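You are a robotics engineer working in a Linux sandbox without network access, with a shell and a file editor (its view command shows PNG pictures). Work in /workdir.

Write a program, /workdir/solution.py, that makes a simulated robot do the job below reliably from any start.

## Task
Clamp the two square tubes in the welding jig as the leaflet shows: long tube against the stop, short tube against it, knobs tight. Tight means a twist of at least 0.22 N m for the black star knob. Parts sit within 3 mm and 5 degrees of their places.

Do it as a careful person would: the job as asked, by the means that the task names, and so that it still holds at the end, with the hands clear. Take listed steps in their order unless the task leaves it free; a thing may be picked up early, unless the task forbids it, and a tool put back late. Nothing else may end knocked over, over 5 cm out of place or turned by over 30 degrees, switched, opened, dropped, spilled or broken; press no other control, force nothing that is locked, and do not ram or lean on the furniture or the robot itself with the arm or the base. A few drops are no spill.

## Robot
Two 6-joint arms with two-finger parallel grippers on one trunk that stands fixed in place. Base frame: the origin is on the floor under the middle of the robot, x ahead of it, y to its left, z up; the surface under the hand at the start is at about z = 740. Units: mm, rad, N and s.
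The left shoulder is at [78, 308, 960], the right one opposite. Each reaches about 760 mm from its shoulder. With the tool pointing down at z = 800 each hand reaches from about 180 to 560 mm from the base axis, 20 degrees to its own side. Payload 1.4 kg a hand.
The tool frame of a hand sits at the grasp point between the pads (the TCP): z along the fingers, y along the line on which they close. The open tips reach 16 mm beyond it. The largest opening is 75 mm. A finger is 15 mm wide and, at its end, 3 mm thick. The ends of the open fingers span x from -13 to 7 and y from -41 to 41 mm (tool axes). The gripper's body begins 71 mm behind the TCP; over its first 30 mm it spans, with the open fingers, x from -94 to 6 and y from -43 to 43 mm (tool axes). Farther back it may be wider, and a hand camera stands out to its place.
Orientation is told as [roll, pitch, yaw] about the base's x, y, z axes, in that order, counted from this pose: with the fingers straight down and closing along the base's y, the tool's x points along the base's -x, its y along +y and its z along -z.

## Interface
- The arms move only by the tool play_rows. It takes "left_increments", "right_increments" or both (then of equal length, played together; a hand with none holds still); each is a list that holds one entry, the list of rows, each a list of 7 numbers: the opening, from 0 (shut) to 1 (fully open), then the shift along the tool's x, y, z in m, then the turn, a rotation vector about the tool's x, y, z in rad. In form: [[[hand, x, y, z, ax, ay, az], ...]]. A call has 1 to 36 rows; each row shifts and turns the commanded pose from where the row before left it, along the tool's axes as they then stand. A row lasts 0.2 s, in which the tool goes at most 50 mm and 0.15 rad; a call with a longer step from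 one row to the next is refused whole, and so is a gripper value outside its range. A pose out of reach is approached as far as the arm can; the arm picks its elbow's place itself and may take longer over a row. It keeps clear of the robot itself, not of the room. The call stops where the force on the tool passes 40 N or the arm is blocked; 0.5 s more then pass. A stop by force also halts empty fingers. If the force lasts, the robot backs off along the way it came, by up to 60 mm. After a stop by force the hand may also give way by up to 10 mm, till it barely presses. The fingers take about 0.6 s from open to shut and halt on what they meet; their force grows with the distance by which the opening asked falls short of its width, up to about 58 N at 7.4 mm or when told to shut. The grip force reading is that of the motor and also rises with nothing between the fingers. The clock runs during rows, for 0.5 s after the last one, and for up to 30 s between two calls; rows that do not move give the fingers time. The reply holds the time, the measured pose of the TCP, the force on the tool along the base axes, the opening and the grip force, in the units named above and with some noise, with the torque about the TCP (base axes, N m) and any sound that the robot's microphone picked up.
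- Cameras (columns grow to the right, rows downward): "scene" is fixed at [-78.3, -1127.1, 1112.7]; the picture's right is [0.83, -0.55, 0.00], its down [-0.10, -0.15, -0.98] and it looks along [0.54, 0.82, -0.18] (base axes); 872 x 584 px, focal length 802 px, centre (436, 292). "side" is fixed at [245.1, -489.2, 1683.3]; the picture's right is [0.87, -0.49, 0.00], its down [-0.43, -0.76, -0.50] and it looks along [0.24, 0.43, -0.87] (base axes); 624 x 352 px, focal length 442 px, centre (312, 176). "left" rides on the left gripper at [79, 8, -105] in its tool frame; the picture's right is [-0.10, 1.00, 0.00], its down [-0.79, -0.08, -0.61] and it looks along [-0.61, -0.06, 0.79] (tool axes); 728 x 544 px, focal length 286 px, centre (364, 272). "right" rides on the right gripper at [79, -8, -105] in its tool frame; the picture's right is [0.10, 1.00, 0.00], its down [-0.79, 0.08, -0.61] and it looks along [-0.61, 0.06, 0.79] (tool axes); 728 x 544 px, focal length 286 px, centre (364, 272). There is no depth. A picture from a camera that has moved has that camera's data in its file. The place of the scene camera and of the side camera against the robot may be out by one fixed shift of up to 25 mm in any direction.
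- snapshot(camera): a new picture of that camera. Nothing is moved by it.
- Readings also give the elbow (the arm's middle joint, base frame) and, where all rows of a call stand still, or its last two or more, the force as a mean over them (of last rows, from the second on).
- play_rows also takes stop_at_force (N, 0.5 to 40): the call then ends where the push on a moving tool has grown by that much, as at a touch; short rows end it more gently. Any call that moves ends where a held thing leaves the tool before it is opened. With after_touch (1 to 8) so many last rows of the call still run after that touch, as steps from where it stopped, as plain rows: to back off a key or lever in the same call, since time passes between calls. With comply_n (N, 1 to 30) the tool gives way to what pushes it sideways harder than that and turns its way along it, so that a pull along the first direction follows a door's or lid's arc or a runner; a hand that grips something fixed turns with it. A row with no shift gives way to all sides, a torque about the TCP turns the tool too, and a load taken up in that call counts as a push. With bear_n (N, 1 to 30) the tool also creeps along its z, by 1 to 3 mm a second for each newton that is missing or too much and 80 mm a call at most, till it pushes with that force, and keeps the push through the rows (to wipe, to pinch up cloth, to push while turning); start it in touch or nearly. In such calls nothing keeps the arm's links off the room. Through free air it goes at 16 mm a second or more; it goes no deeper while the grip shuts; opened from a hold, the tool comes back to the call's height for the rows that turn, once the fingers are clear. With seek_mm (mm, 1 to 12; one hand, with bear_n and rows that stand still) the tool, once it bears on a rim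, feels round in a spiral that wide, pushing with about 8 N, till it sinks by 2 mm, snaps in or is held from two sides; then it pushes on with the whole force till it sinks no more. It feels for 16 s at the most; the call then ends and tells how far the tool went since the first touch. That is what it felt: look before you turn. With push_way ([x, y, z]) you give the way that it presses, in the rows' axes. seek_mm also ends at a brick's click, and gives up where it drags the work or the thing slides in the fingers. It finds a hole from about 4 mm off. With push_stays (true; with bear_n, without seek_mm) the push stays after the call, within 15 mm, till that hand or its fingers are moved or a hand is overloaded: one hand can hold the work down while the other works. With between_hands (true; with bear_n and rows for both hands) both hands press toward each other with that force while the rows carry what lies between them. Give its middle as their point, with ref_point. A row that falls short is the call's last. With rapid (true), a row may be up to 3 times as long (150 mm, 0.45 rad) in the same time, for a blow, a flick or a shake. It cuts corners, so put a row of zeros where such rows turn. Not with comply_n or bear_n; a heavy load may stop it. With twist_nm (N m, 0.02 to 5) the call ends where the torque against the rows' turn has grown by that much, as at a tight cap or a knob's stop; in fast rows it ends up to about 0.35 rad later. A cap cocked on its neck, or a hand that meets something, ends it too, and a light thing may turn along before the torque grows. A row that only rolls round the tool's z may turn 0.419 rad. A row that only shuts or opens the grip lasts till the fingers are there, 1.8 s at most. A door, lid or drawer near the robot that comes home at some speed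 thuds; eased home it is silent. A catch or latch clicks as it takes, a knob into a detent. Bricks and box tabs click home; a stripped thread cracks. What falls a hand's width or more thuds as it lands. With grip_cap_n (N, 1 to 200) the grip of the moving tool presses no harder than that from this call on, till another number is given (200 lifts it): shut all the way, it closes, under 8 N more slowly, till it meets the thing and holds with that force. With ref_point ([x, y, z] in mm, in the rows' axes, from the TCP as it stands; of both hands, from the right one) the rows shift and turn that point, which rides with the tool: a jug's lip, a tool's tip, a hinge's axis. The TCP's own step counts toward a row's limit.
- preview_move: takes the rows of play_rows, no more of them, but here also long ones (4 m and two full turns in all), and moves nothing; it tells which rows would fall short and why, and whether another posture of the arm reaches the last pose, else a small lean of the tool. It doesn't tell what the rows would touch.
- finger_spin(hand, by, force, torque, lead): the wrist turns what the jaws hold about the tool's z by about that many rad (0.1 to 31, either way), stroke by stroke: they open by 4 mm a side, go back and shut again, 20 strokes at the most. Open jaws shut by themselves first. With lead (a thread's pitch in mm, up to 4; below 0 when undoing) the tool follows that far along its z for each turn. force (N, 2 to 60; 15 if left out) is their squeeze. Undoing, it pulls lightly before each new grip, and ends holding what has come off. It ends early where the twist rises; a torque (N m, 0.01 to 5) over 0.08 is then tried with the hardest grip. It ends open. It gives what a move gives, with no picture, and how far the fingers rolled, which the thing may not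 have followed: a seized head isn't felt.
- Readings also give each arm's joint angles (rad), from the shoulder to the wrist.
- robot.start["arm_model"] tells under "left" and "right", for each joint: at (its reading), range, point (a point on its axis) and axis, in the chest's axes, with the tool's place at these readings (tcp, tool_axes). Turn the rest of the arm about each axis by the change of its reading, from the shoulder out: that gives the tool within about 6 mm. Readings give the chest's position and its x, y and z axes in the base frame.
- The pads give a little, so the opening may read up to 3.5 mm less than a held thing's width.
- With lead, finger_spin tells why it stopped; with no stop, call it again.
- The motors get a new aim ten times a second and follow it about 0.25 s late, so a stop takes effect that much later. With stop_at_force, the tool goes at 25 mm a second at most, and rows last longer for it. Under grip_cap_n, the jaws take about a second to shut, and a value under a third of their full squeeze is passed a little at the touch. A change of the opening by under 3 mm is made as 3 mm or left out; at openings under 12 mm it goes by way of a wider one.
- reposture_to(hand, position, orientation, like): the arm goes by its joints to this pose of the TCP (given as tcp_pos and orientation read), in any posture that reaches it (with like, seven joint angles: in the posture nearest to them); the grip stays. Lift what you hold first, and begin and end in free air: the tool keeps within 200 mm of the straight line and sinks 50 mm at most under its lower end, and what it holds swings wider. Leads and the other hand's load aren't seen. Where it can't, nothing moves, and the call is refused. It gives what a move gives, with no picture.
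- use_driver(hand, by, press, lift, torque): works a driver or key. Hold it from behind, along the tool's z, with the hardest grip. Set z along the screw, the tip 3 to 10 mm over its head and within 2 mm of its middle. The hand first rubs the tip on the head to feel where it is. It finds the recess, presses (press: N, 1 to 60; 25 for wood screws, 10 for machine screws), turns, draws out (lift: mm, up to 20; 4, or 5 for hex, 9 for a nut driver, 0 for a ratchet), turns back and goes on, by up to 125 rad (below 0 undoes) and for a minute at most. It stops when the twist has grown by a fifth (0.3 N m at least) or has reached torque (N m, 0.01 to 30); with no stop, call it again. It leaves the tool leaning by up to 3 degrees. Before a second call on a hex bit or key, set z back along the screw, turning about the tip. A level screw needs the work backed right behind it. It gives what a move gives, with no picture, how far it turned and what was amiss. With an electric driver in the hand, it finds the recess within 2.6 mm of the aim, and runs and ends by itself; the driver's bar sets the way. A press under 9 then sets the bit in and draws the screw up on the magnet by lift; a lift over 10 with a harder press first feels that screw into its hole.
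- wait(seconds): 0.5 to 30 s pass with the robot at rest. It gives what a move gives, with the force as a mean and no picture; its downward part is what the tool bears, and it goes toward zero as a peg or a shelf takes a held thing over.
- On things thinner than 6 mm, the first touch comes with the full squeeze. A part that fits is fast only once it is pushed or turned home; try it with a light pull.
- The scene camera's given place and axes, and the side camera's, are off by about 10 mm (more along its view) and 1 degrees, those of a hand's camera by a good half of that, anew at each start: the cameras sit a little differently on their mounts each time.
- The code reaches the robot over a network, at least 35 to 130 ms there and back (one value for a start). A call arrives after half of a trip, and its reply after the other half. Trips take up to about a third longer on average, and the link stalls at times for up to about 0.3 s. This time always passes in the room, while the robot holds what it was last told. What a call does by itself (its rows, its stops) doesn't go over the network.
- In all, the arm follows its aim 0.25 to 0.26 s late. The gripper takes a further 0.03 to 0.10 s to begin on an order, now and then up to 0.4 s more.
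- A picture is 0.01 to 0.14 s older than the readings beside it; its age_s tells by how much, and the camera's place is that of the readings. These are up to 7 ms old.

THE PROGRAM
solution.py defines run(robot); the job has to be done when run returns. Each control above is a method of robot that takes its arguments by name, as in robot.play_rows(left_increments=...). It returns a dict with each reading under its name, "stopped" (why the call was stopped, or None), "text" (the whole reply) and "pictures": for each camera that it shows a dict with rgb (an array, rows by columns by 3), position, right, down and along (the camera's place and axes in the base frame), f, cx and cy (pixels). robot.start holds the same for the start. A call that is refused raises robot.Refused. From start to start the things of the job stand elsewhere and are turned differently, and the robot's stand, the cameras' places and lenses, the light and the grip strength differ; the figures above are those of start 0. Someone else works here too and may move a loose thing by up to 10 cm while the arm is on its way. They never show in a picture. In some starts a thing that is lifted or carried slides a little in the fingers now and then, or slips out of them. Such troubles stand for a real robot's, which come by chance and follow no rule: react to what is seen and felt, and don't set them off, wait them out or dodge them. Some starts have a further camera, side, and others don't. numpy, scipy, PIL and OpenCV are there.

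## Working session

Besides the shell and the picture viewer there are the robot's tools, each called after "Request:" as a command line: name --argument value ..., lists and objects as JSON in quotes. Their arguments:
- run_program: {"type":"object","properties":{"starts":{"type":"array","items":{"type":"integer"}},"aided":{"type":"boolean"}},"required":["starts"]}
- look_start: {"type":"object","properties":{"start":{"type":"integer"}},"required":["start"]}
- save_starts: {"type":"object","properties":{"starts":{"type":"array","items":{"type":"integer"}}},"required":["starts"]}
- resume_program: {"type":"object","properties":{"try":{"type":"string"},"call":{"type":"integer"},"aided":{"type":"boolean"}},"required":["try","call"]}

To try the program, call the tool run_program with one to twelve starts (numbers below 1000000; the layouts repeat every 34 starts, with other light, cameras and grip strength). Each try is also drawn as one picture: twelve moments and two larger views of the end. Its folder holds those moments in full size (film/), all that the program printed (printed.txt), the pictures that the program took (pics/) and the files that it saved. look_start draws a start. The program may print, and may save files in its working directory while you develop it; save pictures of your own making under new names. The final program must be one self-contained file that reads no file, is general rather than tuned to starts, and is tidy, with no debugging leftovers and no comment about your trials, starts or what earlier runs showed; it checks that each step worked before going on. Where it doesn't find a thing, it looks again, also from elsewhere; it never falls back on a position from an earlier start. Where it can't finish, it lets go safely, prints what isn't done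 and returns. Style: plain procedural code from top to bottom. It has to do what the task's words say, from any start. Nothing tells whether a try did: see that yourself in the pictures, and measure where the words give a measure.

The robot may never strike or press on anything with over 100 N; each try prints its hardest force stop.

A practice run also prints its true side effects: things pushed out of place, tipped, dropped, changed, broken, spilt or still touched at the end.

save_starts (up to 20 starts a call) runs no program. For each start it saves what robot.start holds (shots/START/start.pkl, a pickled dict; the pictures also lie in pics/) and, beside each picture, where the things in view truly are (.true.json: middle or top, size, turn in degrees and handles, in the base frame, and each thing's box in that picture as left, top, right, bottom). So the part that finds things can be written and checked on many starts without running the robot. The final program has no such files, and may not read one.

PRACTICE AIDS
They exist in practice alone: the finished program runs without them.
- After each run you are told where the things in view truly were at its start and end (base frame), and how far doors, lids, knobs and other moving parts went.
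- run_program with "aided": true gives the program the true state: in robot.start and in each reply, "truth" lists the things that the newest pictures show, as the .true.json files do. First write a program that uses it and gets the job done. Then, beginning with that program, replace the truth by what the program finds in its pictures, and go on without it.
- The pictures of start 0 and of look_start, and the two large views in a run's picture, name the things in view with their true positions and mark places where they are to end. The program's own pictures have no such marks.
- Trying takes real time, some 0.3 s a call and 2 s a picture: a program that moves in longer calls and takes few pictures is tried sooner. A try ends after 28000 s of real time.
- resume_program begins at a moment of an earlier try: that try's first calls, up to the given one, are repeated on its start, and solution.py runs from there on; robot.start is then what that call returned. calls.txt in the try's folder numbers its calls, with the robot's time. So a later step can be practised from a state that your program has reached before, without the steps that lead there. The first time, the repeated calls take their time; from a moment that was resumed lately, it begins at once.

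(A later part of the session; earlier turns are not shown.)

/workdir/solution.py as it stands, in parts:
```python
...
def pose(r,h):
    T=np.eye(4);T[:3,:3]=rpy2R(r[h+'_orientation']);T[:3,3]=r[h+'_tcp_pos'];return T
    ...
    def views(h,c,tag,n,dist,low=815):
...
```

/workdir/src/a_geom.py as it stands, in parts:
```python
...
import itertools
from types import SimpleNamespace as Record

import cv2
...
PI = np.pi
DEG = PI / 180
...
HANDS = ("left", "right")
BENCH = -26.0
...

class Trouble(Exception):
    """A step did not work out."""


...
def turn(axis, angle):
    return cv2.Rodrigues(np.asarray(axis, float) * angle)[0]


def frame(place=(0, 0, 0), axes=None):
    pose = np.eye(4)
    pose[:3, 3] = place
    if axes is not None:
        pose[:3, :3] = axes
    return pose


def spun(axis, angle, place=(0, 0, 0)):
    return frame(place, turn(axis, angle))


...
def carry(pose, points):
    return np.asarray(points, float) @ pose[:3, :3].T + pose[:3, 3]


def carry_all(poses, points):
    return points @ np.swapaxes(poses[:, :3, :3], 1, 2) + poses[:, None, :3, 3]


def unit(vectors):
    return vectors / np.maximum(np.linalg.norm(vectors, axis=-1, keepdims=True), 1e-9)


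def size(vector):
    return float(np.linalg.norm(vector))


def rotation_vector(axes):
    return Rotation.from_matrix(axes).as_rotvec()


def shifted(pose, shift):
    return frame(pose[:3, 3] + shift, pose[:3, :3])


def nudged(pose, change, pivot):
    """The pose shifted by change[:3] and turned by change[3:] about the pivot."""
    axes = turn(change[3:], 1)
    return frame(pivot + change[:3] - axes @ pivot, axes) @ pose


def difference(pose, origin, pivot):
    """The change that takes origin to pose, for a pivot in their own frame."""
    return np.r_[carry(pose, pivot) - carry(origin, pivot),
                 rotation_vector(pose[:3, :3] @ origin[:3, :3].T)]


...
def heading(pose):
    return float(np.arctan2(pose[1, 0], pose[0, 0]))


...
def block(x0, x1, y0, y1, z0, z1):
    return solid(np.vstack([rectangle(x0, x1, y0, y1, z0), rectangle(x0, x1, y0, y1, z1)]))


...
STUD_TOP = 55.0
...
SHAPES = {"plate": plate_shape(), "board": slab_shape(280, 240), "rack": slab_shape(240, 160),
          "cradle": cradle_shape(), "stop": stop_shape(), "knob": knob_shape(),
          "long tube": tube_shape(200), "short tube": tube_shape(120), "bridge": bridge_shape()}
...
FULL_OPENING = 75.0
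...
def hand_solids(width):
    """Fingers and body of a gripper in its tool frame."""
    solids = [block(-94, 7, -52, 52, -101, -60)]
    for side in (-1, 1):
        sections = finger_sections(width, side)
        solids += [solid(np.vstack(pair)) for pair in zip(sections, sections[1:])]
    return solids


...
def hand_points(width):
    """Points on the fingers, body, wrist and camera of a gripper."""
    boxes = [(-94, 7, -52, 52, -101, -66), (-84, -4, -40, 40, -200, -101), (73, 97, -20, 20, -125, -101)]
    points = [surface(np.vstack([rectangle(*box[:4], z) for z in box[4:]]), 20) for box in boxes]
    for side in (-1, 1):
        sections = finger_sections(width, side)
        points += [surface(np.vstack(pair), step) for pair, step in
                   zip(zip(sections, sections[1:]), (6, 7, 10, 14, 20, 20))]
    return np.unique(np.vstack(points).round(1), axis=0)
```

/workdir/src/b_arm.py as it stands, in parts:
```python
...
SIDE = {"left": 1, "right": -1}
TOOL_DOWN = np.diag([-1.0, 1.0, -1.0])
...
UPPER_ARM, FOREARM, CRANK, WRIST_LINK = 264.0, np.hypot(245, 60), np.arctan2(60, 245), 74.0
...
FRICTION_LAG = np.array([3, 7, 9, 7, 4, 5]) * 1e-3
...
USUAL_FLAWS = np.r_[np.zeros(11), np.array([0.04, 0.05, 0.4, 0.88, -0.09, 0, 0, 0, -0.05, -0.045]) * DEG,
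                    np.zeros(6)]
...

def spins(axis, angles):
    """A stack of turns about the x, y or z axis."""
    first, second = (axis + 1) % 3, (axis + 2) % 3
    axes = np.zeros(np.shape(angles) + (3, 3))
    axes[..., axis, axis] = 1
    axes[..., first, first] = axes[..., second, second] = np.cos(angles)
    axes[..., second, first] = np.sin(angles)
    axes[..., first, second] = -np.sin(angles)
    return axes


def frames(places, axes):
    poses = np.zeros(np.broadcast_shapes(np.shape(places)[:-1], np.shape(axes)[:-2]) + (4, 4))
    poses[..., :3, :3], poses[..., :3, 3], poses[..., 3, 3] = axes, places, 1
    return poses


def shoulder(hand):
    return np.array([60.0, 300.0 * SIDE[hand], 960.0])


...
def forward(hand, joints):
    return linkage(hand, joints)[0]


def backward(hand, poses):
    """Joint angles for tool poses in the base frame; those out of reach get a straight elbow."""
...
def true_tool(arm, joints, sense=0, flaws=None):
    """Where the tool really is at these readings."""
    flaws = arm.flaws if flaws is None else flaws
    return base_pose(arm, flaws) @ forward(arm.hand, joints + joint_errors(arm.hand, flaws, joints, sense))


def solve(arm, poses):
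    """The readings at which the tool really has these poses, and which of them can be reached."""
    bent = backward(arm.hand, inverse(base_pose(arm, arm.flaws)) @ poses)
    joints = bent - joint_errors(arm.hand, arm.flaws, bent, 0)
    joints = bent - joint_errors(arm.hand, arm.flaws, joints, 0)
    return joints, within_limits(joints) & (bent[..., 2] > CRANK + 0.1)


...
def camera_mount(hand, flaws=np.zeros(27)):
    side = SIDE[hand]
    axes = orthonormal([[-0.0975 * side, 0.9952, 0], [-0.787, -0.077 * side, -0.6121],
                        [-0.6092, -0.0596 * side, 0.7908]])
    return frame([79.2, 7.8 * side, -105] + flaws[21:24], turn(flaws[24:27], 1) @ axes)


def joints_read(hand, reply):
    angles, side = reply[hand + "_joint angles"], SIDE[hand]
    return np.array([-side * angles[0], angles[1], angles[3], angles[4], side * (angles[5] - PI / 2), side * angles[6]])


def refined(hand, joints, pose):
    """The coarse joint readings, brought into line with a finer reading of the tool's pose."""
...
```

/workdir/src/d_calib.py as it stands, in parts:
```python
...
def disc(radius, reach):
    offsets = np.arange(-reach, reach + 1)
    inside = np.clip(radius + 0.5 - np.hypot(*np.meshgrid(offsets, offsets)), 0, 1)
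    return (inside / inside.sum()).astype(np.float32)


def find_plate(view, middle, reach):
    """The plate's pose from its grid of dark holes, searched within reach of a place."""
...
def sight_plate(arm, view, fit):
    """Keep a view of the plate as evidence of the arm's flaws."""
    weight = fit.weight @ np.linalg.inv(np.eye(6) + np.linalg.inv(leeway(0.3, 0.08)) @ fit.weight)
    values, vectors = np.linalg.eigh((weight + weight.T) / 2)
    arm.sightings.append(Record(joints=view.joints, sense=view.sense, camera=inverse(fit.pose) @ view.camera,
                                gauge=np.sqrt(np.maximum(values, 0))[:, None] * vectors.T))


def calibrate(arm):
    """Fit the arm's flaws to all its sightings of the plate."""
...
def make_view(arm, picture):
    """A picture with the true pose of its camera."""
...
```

View /workdir/v/a.png

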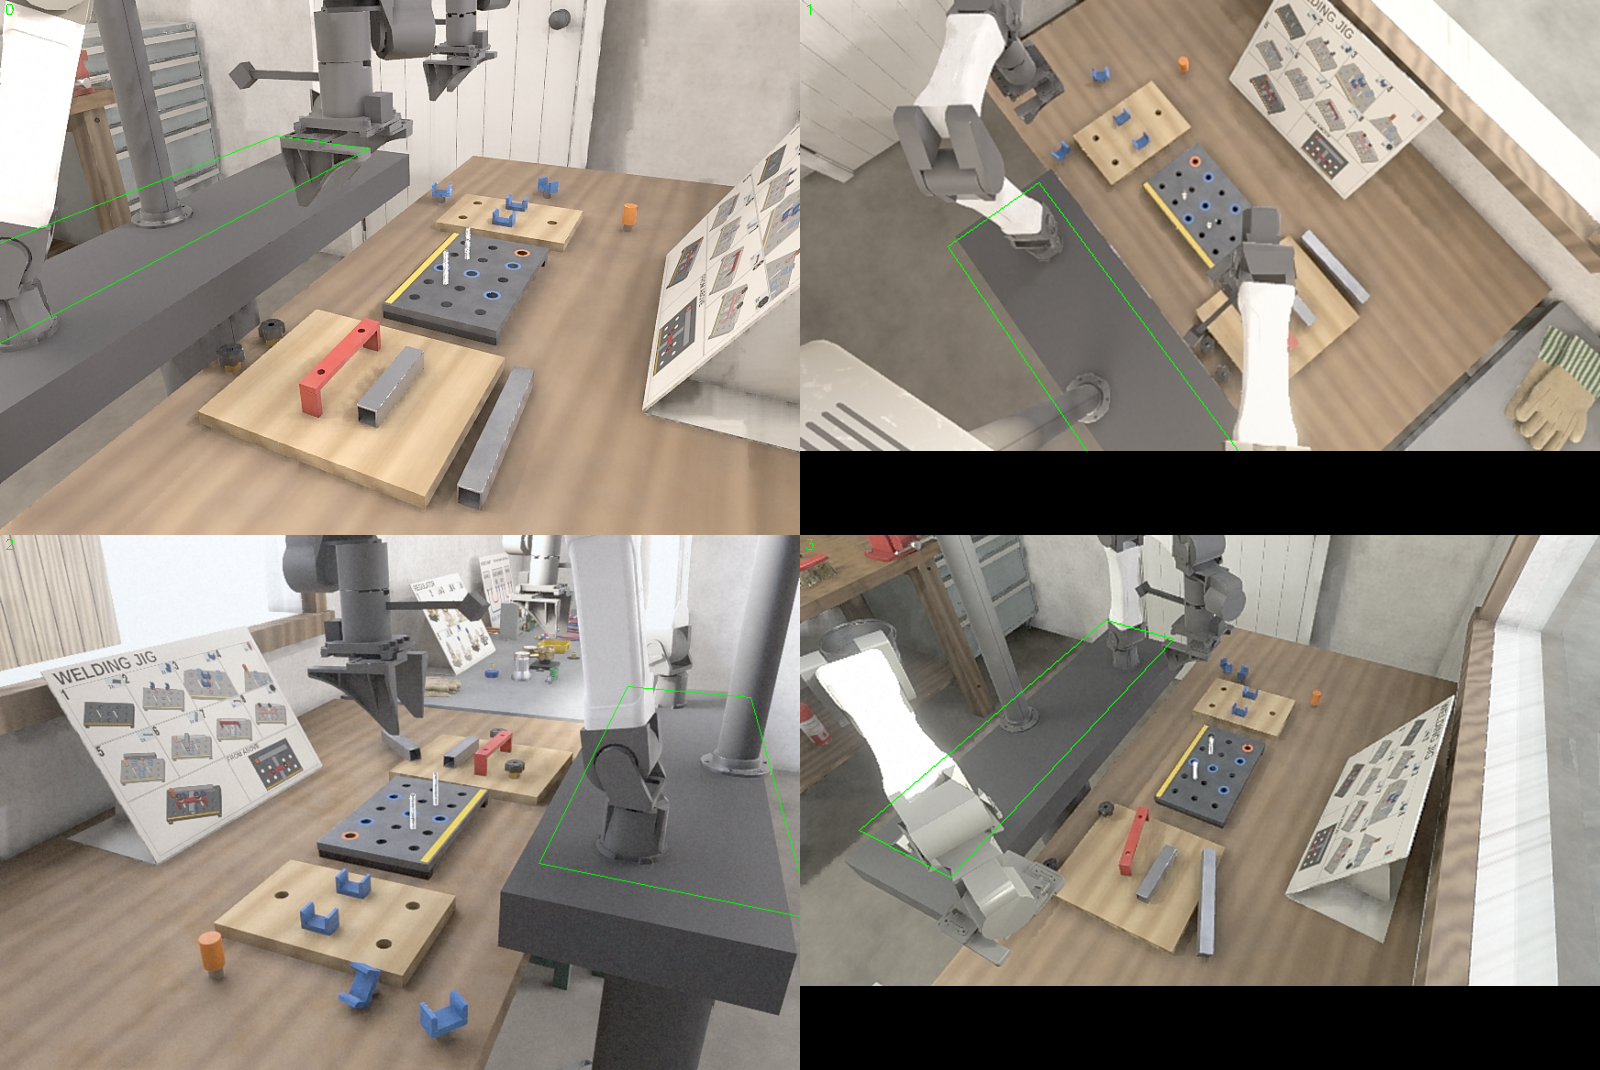

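```bash
cd /workdir; python3 - <<'E'
s=open('src/a_geom.py').read()
s=s.replace("from types import SimpleNamespace as Record\n","")
s=s.replace('''class Trouble(Exception):''','''class Record:
    """A bundle of named values."""

    def __init__(self, **fields):
        self.__dict__.update(fields)


class Trouble(Exception):''')
import re
s=re.sub(r"FINGER = .*\n","FINGER = [(16, -8, 3), (-10, -30, 7.5), (-30, -50, 15.5), (-44, -78, 21.5), (-52, -94, 25), (-66, -94, 25)]\n",s)
s=s.replace("(6, 7, 10, 14, 20, 20)","(6, 8, 12, 16, 20)").replace("block(-94, 7, -52, 52, -101, -60)","block(-94, 7, -52, 52, -101, -63)")
s=s.replace('''def shifted(pose, shift):
    return frame(pose[:3, 3] + shift, pose[:3, :3])
''','''def shifted(poses, shifts):
    return frames(poses[..., :3, 3] + shifts, poses[..., :3, :3])
''')
b=open('src/b_arm.py').read()
i=b.index('def spins');j=b.index('def shoulder')
s=s.replace('def spun(',b[i:j]+'def spun(')
b=b[:i]+b[j:]
open('src/a_geom.py','w').write(s);open('src/b_arm.py','w').write(b)
E
cat > src/e_move.py <<'E'
# ---------------------------------------------------------------- keeping clear

MAP_LOW, MAP_STEP, MAP_SIZE = np.array([-600.0, -900.0]), 2.0, (600, 900)
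BEAM = block(-150, 152, -430, 430, 800, 872)
LEAFLET = block(280, 590, -260, 260, BENCH, 300)


def map_cells(points):
    return np.clip(((points[..., :2] - MAP_LOW) / MAP_STEP).round().astype(int), 0, np.array(MAP_SIZE) - 1)


def height_map(cell, margin, without=()):
    """How high things stand at each place, each widened by the margin."""
    bodies = [carry(thing.pose, body.corners) for thing in cell.things if thing not in without
              for body in SHAPES[thing.kind].solids]
    bodies += [carry(cell.arms[0].base, BEAM.corners), LEAFLET.corners]
    heights = np.full(MAP_SIZE, BENCH, np.float32)
    for corners in sorted(bodies, key=lambda corners: corners[:, 2].max()):
        outline = cv2.convexHull(map_cells(corners)[:, ::-1].astype(np.int32))
        cv2.fillConvexPoly(heights, outline, float(corners[:, 2].max()))
    reach = round(margin / MAP_STEP)
    return np.maximum(cv2.dilate(heights, (disc(reach, reach) > 0).astype(np.uint8)), cell.ground)


def clearance(heights, poses, points):
    """For each pose, how far its lowest point stays above the map."""
    gaps = np.empty(len(poses))
    for start in range(0, len(poses), 500):
        placed = carry_all(poses[start:start + 500], points)
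        cells = map_cells(placed)
        gaps[start:start + 500] = (placed[..., 2] - heights[cells[..., 0], cells[..., 1]]).min(1)
    return gaps


def outline_of(arm):
    """Points on the hand and on what it holds, in the tool frame."""
    points = hand_points(round(max(arm.width, arm.opening)))
    if arm.held:
        points = np.vstack([points, carry(arm.grip, SHAPES[arm.held.kind].edges[::3, :3])])
    return points


def eased(arm, poses):
    """Readings for the poses, each leaned about its TCP by as little as puts it in reach."""
    leans = np.repeat(np.r_[np.arange(0, 10, 0.25), np.arange(10, 50.0)], 2) * np.tile([-DEG, DEG], 80)
    outward = poses[:, :3, 3] - carry(arm.base, shoulder(arm.hand))
    facing = spins(2, np.arctan2(outward[:, 1], outward[:, 0]))[:, None]
    axes = facing @ spins(1, leans) @ np.swapaxes(facing, 2, 3) @ poses[:, None, :3, :3]
    joints, reachable = solve(arm, frames(poses[:, None, :3, 3], axes))
    rows, first = np.arange(len(poses)), reachable.argmax(1)
    return joints[rows, first], reachable[rows, first]


def straight(start, end, step):
    """Poses on the way from start to end, without the start."""
    change = difference(end, start, np.zeros(3))
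    count = int(np.ceil(max(size(change[:3]), 200 * size(change[3:]), 1e-3) / step))
    return np.array([nudged(start, change * k / count, start[:3, 3]) for k in range(1, count + 1)])


def divided(hand, waypoints, pace):
    """A path through the waypoints in joint space, in steps that one row can take."""
    path = [waypoints[0]]
    for end in waypoints[1:]:
        for count in range(1, 200):
            piece = np.linspace(path[-1], end, count + 1)
            steps = rows_between(forward(hand, piece))
            if max(np.linalg.norm(steps[:, :3], axis=1).max() / 0.048,
                   np.linalg.norm(steps[:, 3:], axis=1).max() / 0.145) < pace:
                break
        path += list(piece[1:])
    return np.array(path)


def rows_between(poses):
    steps = np.linalg.inv(poses[:-1]) @ poses[1:]
    return np.c_[steps[:, :3, 3] / 1000, rotation_vector(steps[:, :3, :3])]


def rising(arm, joints, rise):
    """Waypoints straight up from these readings, as far as the arm gets."""
    lifts = np.outer(np.arange(20, rise + 1, 20), Z)
    if not len(lifts):
        return [joints]
    path, reachable = eased(arm, shifted(true_tool(arm, joints), lifts))
    return [joints, *path[np.cumprod(reachable) > 0]]


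def route(cell, arm, goal):
    """Waypoints to the goal that go up, across and down as far as the things between ask for."""
    heights, points = height_map(cell, 14, [arm.held]), outline_of(arm)
    best, widest = None, -np.inf
    for out, back in sorted(itertools.product((0, 40, 80, 140), repeat=2), key=sum):
        ascent, descent = rising(arm, arm.joints, out), rising(arm, goal, back)[::-1]
        for arch in (0, 0.2, 0.4):
            across = [ascent[-1], descent[0]]
            if arch:
                across.insert(1, np.mean(across, axis=0) - [0, arch, 0, 0, 0, 0])
            gap = clearance(heights, true_tool(arm, divided(arm.hand, across, 0.5)), points).min()
            if gap > widest + 2:
                best, widest = ascent[:-1] + across + descent[1:], gap
            if gap > 16:
                return best
    if widest < 0:
        raise Trouble("no free way for the %s arm" % arm.hand)
    return best


# ---------------------------------------------------------------- moving

def note(arm, reply):
    """Take in the readings of a reply."""
    axes = Rotation.from_euler("xyz", reply[arm.hand + "_orientation"]).as_matrix() @ TOOL_DOWN
    arm.joints = refined(arm.hand, joints_read(arm.hand, reply), frame(reply[arm.hand + "_tcp_pos"], axes))
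    arm.width = reply[arm.hand + "_gripper_width"]
    arm.force = np.array(reply[arm.hand + "_wrist_force"])
    arm.reply = reply
    return reply


def play(arm, aims, **options):
    """Lead the arm through commanded poses in the base frame. Tells whether it went all the way."""
    steps = rows_between(np.array([arm.aim, *aims]))
    rows = np.c_[np.full(len(steps), arm.opening / FULL_OPENING), steps].tolist()
    for start in range(0, len(rows), 36):
        reply = note(arm, arm.robot.play_rows(**{arm.hand + "_increments": [rows[start:start + 36]]}, **options))
        if reply["stopped"] or "short" in reply["text"]:
            log("  stopped:", reply["stopped"], [line for line in reply["text"].split("\n") if "short" in line])  #DBG
            arm.aim, arm.aim_known = forward(arm.hand, arm.joints), False
            return False
    arm.aim = aims[-1]
    return True


def follow(arm, waypoints, pace=1.0, **options):
    """Go through readings, commanding ahead of them by what the joints' friction holds back."""
    path = np.array([arm.joints, *waypoints])
    path = path[np.r_[True, np.abs(np.diff(path, axis=0)).max(1) > 1e-5]]
    if len(path) < 2:
        return True
    commands = [backward(arm.hand, arm.aim)]
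    for before, after in zip(path, path[1:]):
        arm.sense = np.where(np.abs(after - before) > 1e-3, np.sign(after - before), arm.sense)
        commands.append(after + FRICTION_LAG * arm.sense)
    return play(arm, forward(arm.hand, divided(arm.hand, commands, pace)[1:]), **options)


def travel(cell, arm, goal):
    for _ in range(3):
        if follow(arm, route(cell, arm, goal)[1:], 0.7 if arm.held else 1.0) and np.abs(arm.joints - goal).max() < 0.1:
            return
    raise Trouble("the %s arm is held up" % arm.hand)


def park(cell, arm):
    travel(cell, arm, backward(arm.hand, frame([250, 490 * SIDE[arm.hand], 990], TOOL_DOWN)))


def take_turn(cell, arm):
    """Get the other arm out of the way."""
    if cell.working not in (None, arm):
        park(cell, cell.working)
    cell.working = arm


def look(cell, arm):
    view = make_view(arm, arm.robot.snapshot(camera=arm.hand)["pictures"][arm.hand])
    cell.views.append(view)
    return view


def viewpoints(cell, arm, target, near, far, steep):
    """Free postures that show the target ahead of the fingers, and the directions it is seen from."""
    count, draw = 2500, cell.random.uniform
    axes = spins(2, draw(-PI, PI, count)) @ spins(1, draw(-1.1, 0.7, count)) @ spins(0, draw(-0.7, 0.7, count)) @ TOOL_DOWN
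    mount = camera_mount(arm.hand, arm.flaws)
    sight = unit(np.c_[draw(-0.25, 0.25, count), draw(-0.55, -0.35, count), np.ones(count)]) @ mount[:3, :3].T
    offsets = mount[:3, 3] + sight * draw(near, far, (count, 1))
    poses = frames(target - np.einsum("nij,nj->ni", axes, offsets), axes)
    directions = -np.einsum("nij,nj->ni", axes, sight)
    joints, good = solve(arm, poses)
    good &= (directions[:, 2] > steep) & (joints[:, 2] > CRANK + 0.35)
    good[good] = clearance(height_map(cell, 24), poses[good], hand_points(FULL_OPENING)[::2]) > 24
    if good.sum() < 5 and far < 600:
        return viewpoints(cell, arm, target, near, far + 50, steep - 0.05)
    if not good.any():
        raise Trouble("the %s hand can't get a view" % arm.hand)
    return joints[good], directions[good]


def lock_on_plate(cell, arm):
    """Find the plate and set the arm's base frame by it."""
    target, reach = np.zeros(3), 240
    for attempt in range(10):
        joints, directions = viewpoints(cell, arm, target, 300, 360, 0.8)
        travel(cell, arm, joints[np.argmax(directions[:, 2] - 0.1 * np.abs(joints - arm.joints).max(1))])
        fit = find_plate(look(cell, arm), target, reach)
        log("plate", arm.hand, fit.score, fit.count, fit.pose[:3, 3])  #DBG
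        if fit.score < 0.55 or fit.count < 150:
            target, reach = np.r_[cell.random.uniform(-1, 1, 2) * [100, 200], 0], 240
            continue
        arm.base = spun(Z, -heading(fit.pose)) @ frame(-fit.pose[:3, 3] * [1, 1, 0]) @ arm.base
        if size(fit.pose[:2, 3]) < 35 and abs(heading(fit.pose)) < 0.2 and fit.score > 0.7:
            return
        target, reach = np.zeros(3), 120
    raise Trouble("the jig's plate is not to be seen")


def gauge_arm(cell, arm):
    """Look at the plate from postures that differ widely, and calibrate the arm."""
    joints, directions = viewpoints(cell, arm, np.zeros(3), 190, 330, 0.6)
    spaced = np.c_[joints * [2, 1, 1, 1, 1.5, 0.8], directions]
    chosen = [directions[:, 2].argmax()]
    while len(chosen) < 20:
        chosen.append(np.linalg.norm(spaced[:, None] - spaced[chosen], axis=2).min(1).argmax())
    while chosen and len(arm.sightings) < 12:
        wanted = chosen[:12 - len(arm.sightings)]
        nearest = min(wanted, key=lambda k: np.abs(joints[k] - arm.joints).max())
        chosen.remove(nearest)
        travel(cell, arm, joints[nearest])
        view = look(cell, arm)
        fit = find_plate(view, np.zeros(3), 30)
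        if fit.score > 0.6 and fit.count > 150 and abs(heading(fit.pose)) < 0.3:
            sight_plate(arm, view, fit)
            calibrate(arm)
        log("gauge", arm.hand, fit.score, fit.count, fit.pose[:3, 3])  #DBG
    if len(arm.sightings) < 6:
        raise Trouble("the %s arm can't be calibrated on the plate" % arm.hand)
    log("flaws", arm.misfit, arm.flaws[:3], arm.flaws[3:21] / DEG, arm.flaws[21:24], arm.flaws[24:] / DEG)  #DBG


def set_up(robot):
    cell = Record(arms=[], things=[], views=[], ground=STUD_TOP + 10, working=None, random=np.random.default_rng(0))
    for hand in HANDS:
        arm = Record(robot=robot, hand=hand, base=frame([-465, -80, BENCH - 740]), flaws=USUAL_FLAWS.copy(),
                     sightings=[], sense=np.zeros(6), opening=FULL_OPENING, held=None, grip=None, aim_known=False)
        note(arm, robot.start)
        arm.aim = forward(hand, arm.joints)
        cell.arms.append(arm)
    return cell


E
cat > build.py <<'E'
import sys,glob
extra=sys.argv[1] if len(sys.argv)>1 else None
final=extra=='final'
text=''.join(open(f).read() for f in sorted(glob.glob('/workdir/src/*.py')))
if final:
    text=''.join(l for l in text.splitlines(True) if not l.rstrip().endswith('#DBG'))
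else:
    text+='\n'+open('/workdir/dbg.py').read()
    if extra:text+='\n'+open(extra).read()
open('/workdir/solution.py','w').write(text.rstrip()+'\n')
compile(text,'solution.py','exec');print(len(text.splitlines()),'lines')
E
cat > dbg.py <<'E'
import pickle,time
np.set_printoptions(suppress=True,precision=2,linewidth=220)
def log(*a):
    print(*[round(float(x),2) if isinstance(x,(float,np.floating)) else x for x in a])
def pack_view(v):
    d={k:x for k,x in v.__dict__.items() if k not in('image','clear','hand','arm','held') and not k.startswith('_')}
    d['jpg']=cv2.imencode('.webp',v.image,[cv2.IMWRITE_WEBP_QUALITY,101])[1];d['mask']=cv2.imencode('.png',v.clear.astype(np.uint8))[1]
    d['h']=v.arm.hand;d['held']=[(t.kind,t.pose) for t in v.held];d['solids']=[(b.corners,b.planes) for b in v.hand]
    return d
def dump(cell,name='cell.pkl',first=0):
    pickle.dump(dict(views=[pack_view(v) for v in cell.views[first:]],arms=[dict(hand=a.hand,base=a.base,flaws=a.flaws,sightings=[s.__dict__ for s in a.sightings]) for a in cell.arms],
        things=[{k:x for k,x in t.__dict__.items() if isinstance(x,(str,float,int,bool,np.ndarray,type(None)))} for t in cell.things]),open(name,'wb'))
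E
cat > x1.py <<'E'
def run(robot):
    cell=set_up(robot)
    for arm in cell.arms:park(cell,arm)
    arm=cell.arms[0];take_turn(cell,arm)
    lock_on_plate(cell,arm);gauge_arm(cell,arm)
    cell.things.append(Record(kind='plate',pose=np.eye(4),halo=1))
    def err(T):
        d=difference(true_tool(arm,arm.joints,arm.sense),T,np.zeros(3));return np.r_[d[:3],d[3:]/DEG]
    log('t',arm.reply['time_s'])
    for k,(p,yaw,pitch) in enumerate([((0,100,80),0,0),((50,-50,80),0,-.5),((-50,0,80),-1.3,0),((50,50,80),-1.0,-.3)]):
        T=frame(p,turn(Z,yaw)@turn(Y,pitch)@TOOL_DOWN)
        q,ok=eased(arm,np.array([T]));T=true_tool(arm,q[0])
        travel(cell,arm,q[0]);a=arm.joints.copy();log('arrive',err(T),(arm.joints-backward(arm.hand,arm.aim))*1e3,arm.sense)
        note(arm,robot.wait(seconds=1));log(' creep',(arm.joints-a)*1e3);a=arm.joints.copy()
        note(arm,robot.wait(seconds=3));log(' creep',(arm.joints-a)*1e3)
        if k%2==0:
            t=arm.reply['time_s'];e=Rotation.from_matrix(arm.aim[:3,:3]@TOOL_DOWN).as_euler('xyz')
            r=note(arm,robot.reposture_to(hand=arm.hand,position=arm.aim[:3,3].tolist(),orientation=e.tolist(),like=list(arm.reply['left_joint angles'])))
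            log('reposture',r['time_s']-t,(arm.joints-backward(arm.hand,arm.aim))*1e3,r['text'][:150] if k==0 else '')
        for pace in(.1,.1,.1,.05,.2):
            up=shifted(T,[0,0,30]);follow(arm,eased(arm,straight(T,up,10))[0],.5);e0=err(up)
            follow(arm,eased(arm,straight(up,T,4))[0],pace);log('  pace',pace,e0[:3],err(T),(arm.joints-backward(arm.hand,arm.aim))*1e3,arm.force)
        for j in range(3):
            T2=shifted(T,cell.random.uniform(-4,4,3));q=eased(arm,np.array([T2]))[0][0]
            follow(arm,[q],.1);e0=err(T2)
            path=[q+np.array([1,1,-1,1,1,1])*FRICTION_LAG*a*(-1)**i for i,a in enumerate([2.2,2.2,1.9,1.9,1.6,1.6,1.3,1.3,1,1,.7,.7,0])]
            play(arm,forward(arm.hand,np.array(path)));arm.sense=np.zeros(6)
            log('  small step',e0[:3],'dither',err(T2),(arm.joints-q)*1e3)
    log('t',arm.reply['time_s'])
    dump(cell)
E
python3 build.py x1.py
```

```text
912 lines
```

Request:
run_program --starts '[3]'

```text
start 3: the program ran to its end; ended at 217 s after 110 calls; force stops 0; side effects: none; picture: runs/008_start3/film.png
truly, at the start (base frame, mm): fixture plate middle [440.0, 30.0, 781.0], turned -90.0 degrees; blue tube cradle middle [299.0, 418.0, 760.0], turned -158.0 degrees; blue tube cradle middle [256.0, -78.0, 760.0], turned 110.0 degrees; blue tube cradle middle [420.0, 330.0, 762.0], turned -90.0 degrees; blue tube cradle middle [420.0, 250.0, 762.0], turned -90.0 degrees; orange end stop middle [665.0, 302.0, 765.0], turned -33.0 degrees; long square tube middle [516.0, -261.0, 770.0], turned -92.0 degrees; short square tube middle [451.0, -259.0, 770.0], turned -92.0 degrees; red clamp bridge middle [387.0, -256.0, 778.0], turned -92.0 degrees; black star knob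 middle [240.0, -195.0, 757.0], turned 83.0 degrees; black star knob middle [315.0, -332.0, 772.0], turned -104.0 degrees; tube board middle [407.0, -257.0, 749.0], turned -92.0 degrees; locator rack middle [420.0, 290.0, 749.0], turned -90.0 degrees
truly, at the end (base frame, mm): fixture plate middle [440.0, 30.0, 781.0], turned -90.0 degrees; blue tube cradle middle [299.0, 418.0, 760.0], turned -158.0 degrees; blue tube cradle middle [256.0, -78.0, 760.0], turned 110.0 degrees; blue tube cradle middle [420.0, 330.0, 762.0], turned -90.0 degrees; blue tube cradle middle [420.0, 250.0, 762.0], turned -90.0 degrees; orange end stop middle [665.0, 302.0, 765.0], turned -33.0 degrees; long square tube middle [516.0, -261.0, 770.0], turned -92.0 degrees; short square tube middle [451.0, -259.0, 770.0], turned -92.0 degrees; red clamp bridge middle [387.0, -256.0, 778.0], turned -92.0 degrees; black star knob middle [240.0, -195.0, 757.0], turned 83.0 degrees; black star knob middle [315.0, -332.0, 772.0], turned -104.0 degrees; locator rack middle [420.0, 290.0, 749.0], turned -90.0 degrees; leaflet middle [778.0, 18.0, 873.0], turned -82.0 degrees; tube board middle [407.0, -257.0, 749.0], turned -92.0 degrees
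.8 ] dither [-1.18 -1.13  0.86  0.11  0.04 -0.18] [-3.35  0.06 -3.97  5.59  0.93 -0.25]
arrive [ 0.23 -1.27  1.78  0.13  0.21 -0.06] [ -0.02   1.34 -30.04  23.95   2.28   4.6 ] [-1.  1.  1. -1. -1. -1.]
 creep [-0.48  1.89  3.72 -0.55  3.16  0.46]
 creep [-0.15 -0.18  1.12 -0.93 -0.    0.14]
reposture 0.9 [  0.91   2.22 -12.85  12.05   3.76   3.7 ] 
  pace 0.1 [-0.9  -0.45  0.64] [-2.01  0.48 -1.28  0.15  0.42  0.2 ] [-2.23 -5.07 -5.78  9.16 -6.32 -0.13] [-1.1  1.4  0.1]
  pace 0.1 [ 1.31 -0.45  0.75] [-1.06  1.38 -1.45 -0.05  0.16  0.09] [  2.94 -11.04   4.9   -1.18   0.7   -4.32] [-1.   1.5 -0.2]
  pace 0.1 [0.12 0.34 0.2 ] [-1.45  0.8  -0.35  0.25  0.02  0.26] [-0.23 -9.2  -2.22  5.84 -0.29  1.73] [ 0.7 -0.6 -0.2]
  pace 0.05 [ 0.02 -1.16  1.41] [-0.75  0.81 -0.85  0.25  0.02  0.3 ] [-1.82 -6.36 -5.27  6.05 -0.31  1.29] [ 0.6  0.1 -0.7]
  pace 0.2 [1.1  0.11 1.33] [-0.63  0.68 -0.34  0.08 -0.01  0.2 ] [ 1.32 -8.99 -3.15  4.1  -1.94 -0.82] [-0.3 -0.1  0.4]
  small step [ 0.23 -0.65  1.21] dither [-0.32  0.84  0.15 -0.07  0.14 -0.08] [ 1.65 -2.98  4.74 -0.77 -2.55 -3.03]
  small step [-0.89  1.54 -2.  ] dither [ 0.01 -0.13  0.52  0.07  0.06  0.03] [-0.21  1.9  -5.26  5.01  0.24  0.77]
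  small step [-0.16  1.88 -1.82] dither [ 0.2   0.86  0.73  0.14  0.14 -0.08] [ 1.53  0.96 -4.07  6.57  0.11 -2.97]
arrive [ 1.29  1.66 -1.26  0.14 -0.07  0.36] [ 1.86 -3.7  -9.03  3.55  6.83 -2.05] [ 1.  1.  1. -1. -1.  1.]
 creep [ 0.31 -0.37  1.37 -0.33 -1.46 -2.24]
 creep [-0.59  0.09  0.24 -0.18  2.01  2.36]
  pace 0.1 [1.23 0.96 0.36] [-0.9   0.94 -0.83  0.22  0.25  0.08] [ 1.73 -5.17 -8.77 10.69 -1.6  -3.71] [-0.4  0.   0.7]
  pace 0.1 [ 0.13  0.24 -0.21] [-1.22  1.15 -0.95  0.07 -0.03  0.24] [  1.76 -12.76   5.76  -2.32  -0.86  -0.97] [ 0.5  0.4 -0.1]
  pace 0.1 [ 0.21  0.16 -1.02] [-0.9   0.95 -0.83  0.16  0.15  0.21] [ 1.75 -7.47 -4.43  6.25 -1.14 -1.47] [-0.5 -0.2 -1.3]
  pace 0.05 [0.84 0.13 0.78] [-0.6   0.66 -1.04  0.25  0.2   0.1 ] [  1.17  -3.84 -10.24  10.2   -0.59  -3.16] [-0.7  0.3  1.2]
  pace 0.2 [ 0.94 -0.44 -0.72] [-1.49  0.76 -2.29 -0.02  0.24  0.17] [ 2.05 -8.01  2.54 -0.27 -4.8  -1.65] [-3.3  1.5  0.3]
  small step [1.47 0.61 0.88] dither [ 1.87  1.29 -0.75 -0.09  0.16  0.18] [ 5.11  7.22 -9.81  4.48 -2.98 -1.27]
  small step [ 1.79 -0.1   2.51] dither [ 0.04  1.96 -2.2   0.03  0.37  0.26] [ 4.51  4.49  0.52  0.95 -2.36  0.65]
  small step [ 0.08  2.19 -3.18] dither [ 1.37  1.03 -0.8  -0.07  0.17  0.12] [ 4.07  6.2  -7.77  3.86 -2.73 -1.36]
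t 216.5
```

```bash
cd /workdir; head -42 runs/008_start3/printed.txt
```

```text
plate left 0.89 446 [-20.63 -50.98   8.05]
plate left 0.89 471 [ 0.97 -1.96  9.94]
gauge left 0.89 486 [-1.13 -2.06 13.34]
gauge left 0.92 426 [ 2.03  7.69 -9.02]
gauge left 0.9 493 [-1.44  0.26 -4.67]
gauge left 0.93 470 [-0.11  0.18 -1.58]
gauge left 0.94 476 [1.36 0.29 0.98]
gauge left 0.94 452 [0.65 1.5  0.3 ]
gauge left 0.93 514 [0.51 0.32 0.05]
gauge left 0.94 454 [-0.04 -0.32  0.24]
gauge left 0.38 442 [  4.13 -10.36 -14.76]
gauge left 0.95 403 [-0.23 -0.49 -0.17]
gauge left 0.94 424 [ 0.04 -0.9   0.35]
gauge left 0.92 427 [-2.12 -0.15  0.5 ]
gauge left 0.93 492 [ 0.39  0.36 -0.07]
flaws 0.71 [17.67 10.68 -1.52] [ 0.06 -1.31 -0.83  0.23  0.51  0.4  -2.93  0.67  0.06  0.07  0.31  0.88 -0.09 -0.03  0.02 -0.01 -0.05 -0.04] [-3.5  -1.19  5.75] [-0.3   0.47  0.  ]
t 41.4
arrive [-1.2   1.6  -0.89 -0.13  0.08  0.08] [  4.68 -12.49   5.38  -1.27  -5.8    2.37] [-1.  1.  1. -1.  1. -1.]
 creep [-2.02  0.11  1.22  0.41  1.46  1.04]
 creep [-0.    0.25  0.37 -0.59  0.    0.  ]
reposture 0.9 [  1.59 -10.74   6.06  -0.18  -5.06   2.51] time_s: 51.9
left_tcp_pos: [438.1, 127.2, 845.2]
left_orientation: [0.033, -0.026, -0.026]
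left_wrist_force: [-0.8, 0.9, 0.5]
left_ft_torque: [0.0, 0.
  pace 0.1 [ 0.81 -1.07  2.16] [-0.34  0.47 -0.16  0.28  0.14 -0.1 ] [ -2.14  -3.9  -12.76  11.91   0.35   3.3 ] [0.2 0.1 0.4]
  pace 0.1 [ 0.64 -0.53  0.56] [-0.59 -0.4  -0.45 -0.1  -0.01 -0.09] [ 0.43 -8.34 -4.16  2.83  1.64  3.62] [ 1.3 -0.3  0.3]
  pace 0.1 [ 1.5  -1.55  2.25] [-0.65  0.68 -1.35  0.33  0.25  0.01] [ -1.87  -2.11 -10.7   10.2    0.51   5.06] [0.2 0.5 0. ]
  pace 0.05 [ 1.02 -0.77  0.64] [-1.6   0.17 -0.91  0.21  0.52  0.34] [ -1.79  -2.11 -11.62  14.66   2.99   1.94] [-2.9  1.3 -0.2]
  pace 0.2 [ 1.81 -0.82  0.65] [-1.12 -0.34 -0.28  0.21  0.07 -0.2 ] [-1.71 -7.17 -6.73  7.54 -0.23  3.88] [-0.8 -0.3  0.5]
  small step [ 2.64 -2.45  1.27] dither [-0.92 -0.56 -0.06  0.16  0.13 -0.22] [-2.85  1.03 -1.22  3.39  1.58 -1.04]
  small step [-0.83 -1.8  -1.62] dither [-0.76 -1.38  1.17 -0.03 -0.05 -0.11] [-3.58 -2.84  0.02  1.85 -0.16  1.61]
  small step [ 0.91 -1.67  1.97] dither [-0.95 -0.07  0.94  0.02  0.12 -0.22] [-1.07 -2.16  0.37  3.84 -0.56 -2.83]
arrive [-1.51 -0.25 -0.45  0.03  0.06  0.12] [-1.01 -9.04 -3.25  5.87 -1.8   0.  ] [-1.  1.  1. -1.  1.  1.]
 creep [ 0.15 -0.49  0.11  0.34 -0.06 -0.14]
 creep [-0.    0.11  0.18 -0.27  0.    0.01]
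  pace 0.1 [-0.34 -1.    0.55] [-0.6  -0.28 -0.38 -0.    0.19  0.14] [ -2.    -4.16 -12.95  11.85   2.38  -0.52] [ 0.  -0.2  0.4]
  pace 0.1 [ 0.74 -1.73 -0.02] [-0.74  0.11  0.07  0.28  0.09 -0.12] [ -2.87  -5.21 -12.61  12.77   5.33   2.6 ] [-0.1  0.   0.4]
  pace 0.1 [-0.23 -1.68  1.67] [-0.51 -0.05  0.79  0.09  0.   -0.23] [-2.21 -8.61 -8.56  8.18  3.06  0.71] [-1.2 -0.4  0.3]
  pace 0.05 [ 0.45 -0.56  0.39] [-0.61 -0.01  0.04  0.21  0.16 -0.2 ] [  0.41  -4.52 -13.89  13.1   -3.2    1.42] [0.5 0.2 1.2]
  pace 0.2 [ 0.84 -0.32 -0.06] [-1.46 -0.6   0.21  0.19  0.39 -0.21] [ -0.55  -2.76 -18.88  19.72   0.68   3.36] [ 0.  -0.2 -0.1]
  small step [ 2.89 -3.62  4.42] dither [ 0.18 -0.91  1.72  0.17 -0.08 -0.14] [ -2.     2.79 -11.9    9.37   2.74  -1.68]
```

```bash
cd /workdir; cat >> src/e_move.py <<'E'
def look_at(cell, arm, target, near, far, count, steep=0.6):
    """Take pictures of a place from directions that differ."""
    joints, directions = viewpoints(cell, arm, target, near, far, steep)
    taken, views = [], []
    for _ in range(count):
        novelty = np.min([np.linalg.norm(directions - other, axis=1) for other in taken + [-Z]], axis=0)
        merit = np.minimum(novelty, 0.75) + 0.4 * directions[:, 2] - 0.1 * np.abs(joints - arm.joints).max(1)
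        choice = merit.argmax()
        travel(cell, arm, joints[choice])
        taken.append(directions[choice])
        views.append(look(cell, arm))
    return views


E
cat > x2.py <<'E'
def run(robot):
    cell=set_up(robot)
    for arm in cell.arms:park(cell,arm)
    for arm in cell.arms:
        take_turn(cell,arm)
        if arm is cell.arms[1]:arm.base=cell.arms[0].base
        lock_on_plate(cell,arm);gauge_arm(cell,arm)
        s=SIDE[arm.hand];log('n',len(cell.views))
        for x,y in((-150,200),(-150,400),(10,410),(170,400),(170,220),(10,240)):
            look_at(cell,arm,np.array([x,y*s,BENCH]),260,320,2)
    log('t',arm.reply['time_s'])
    dump(cell)
E
python3 build.py x2.py
```

```text
908 lines
```

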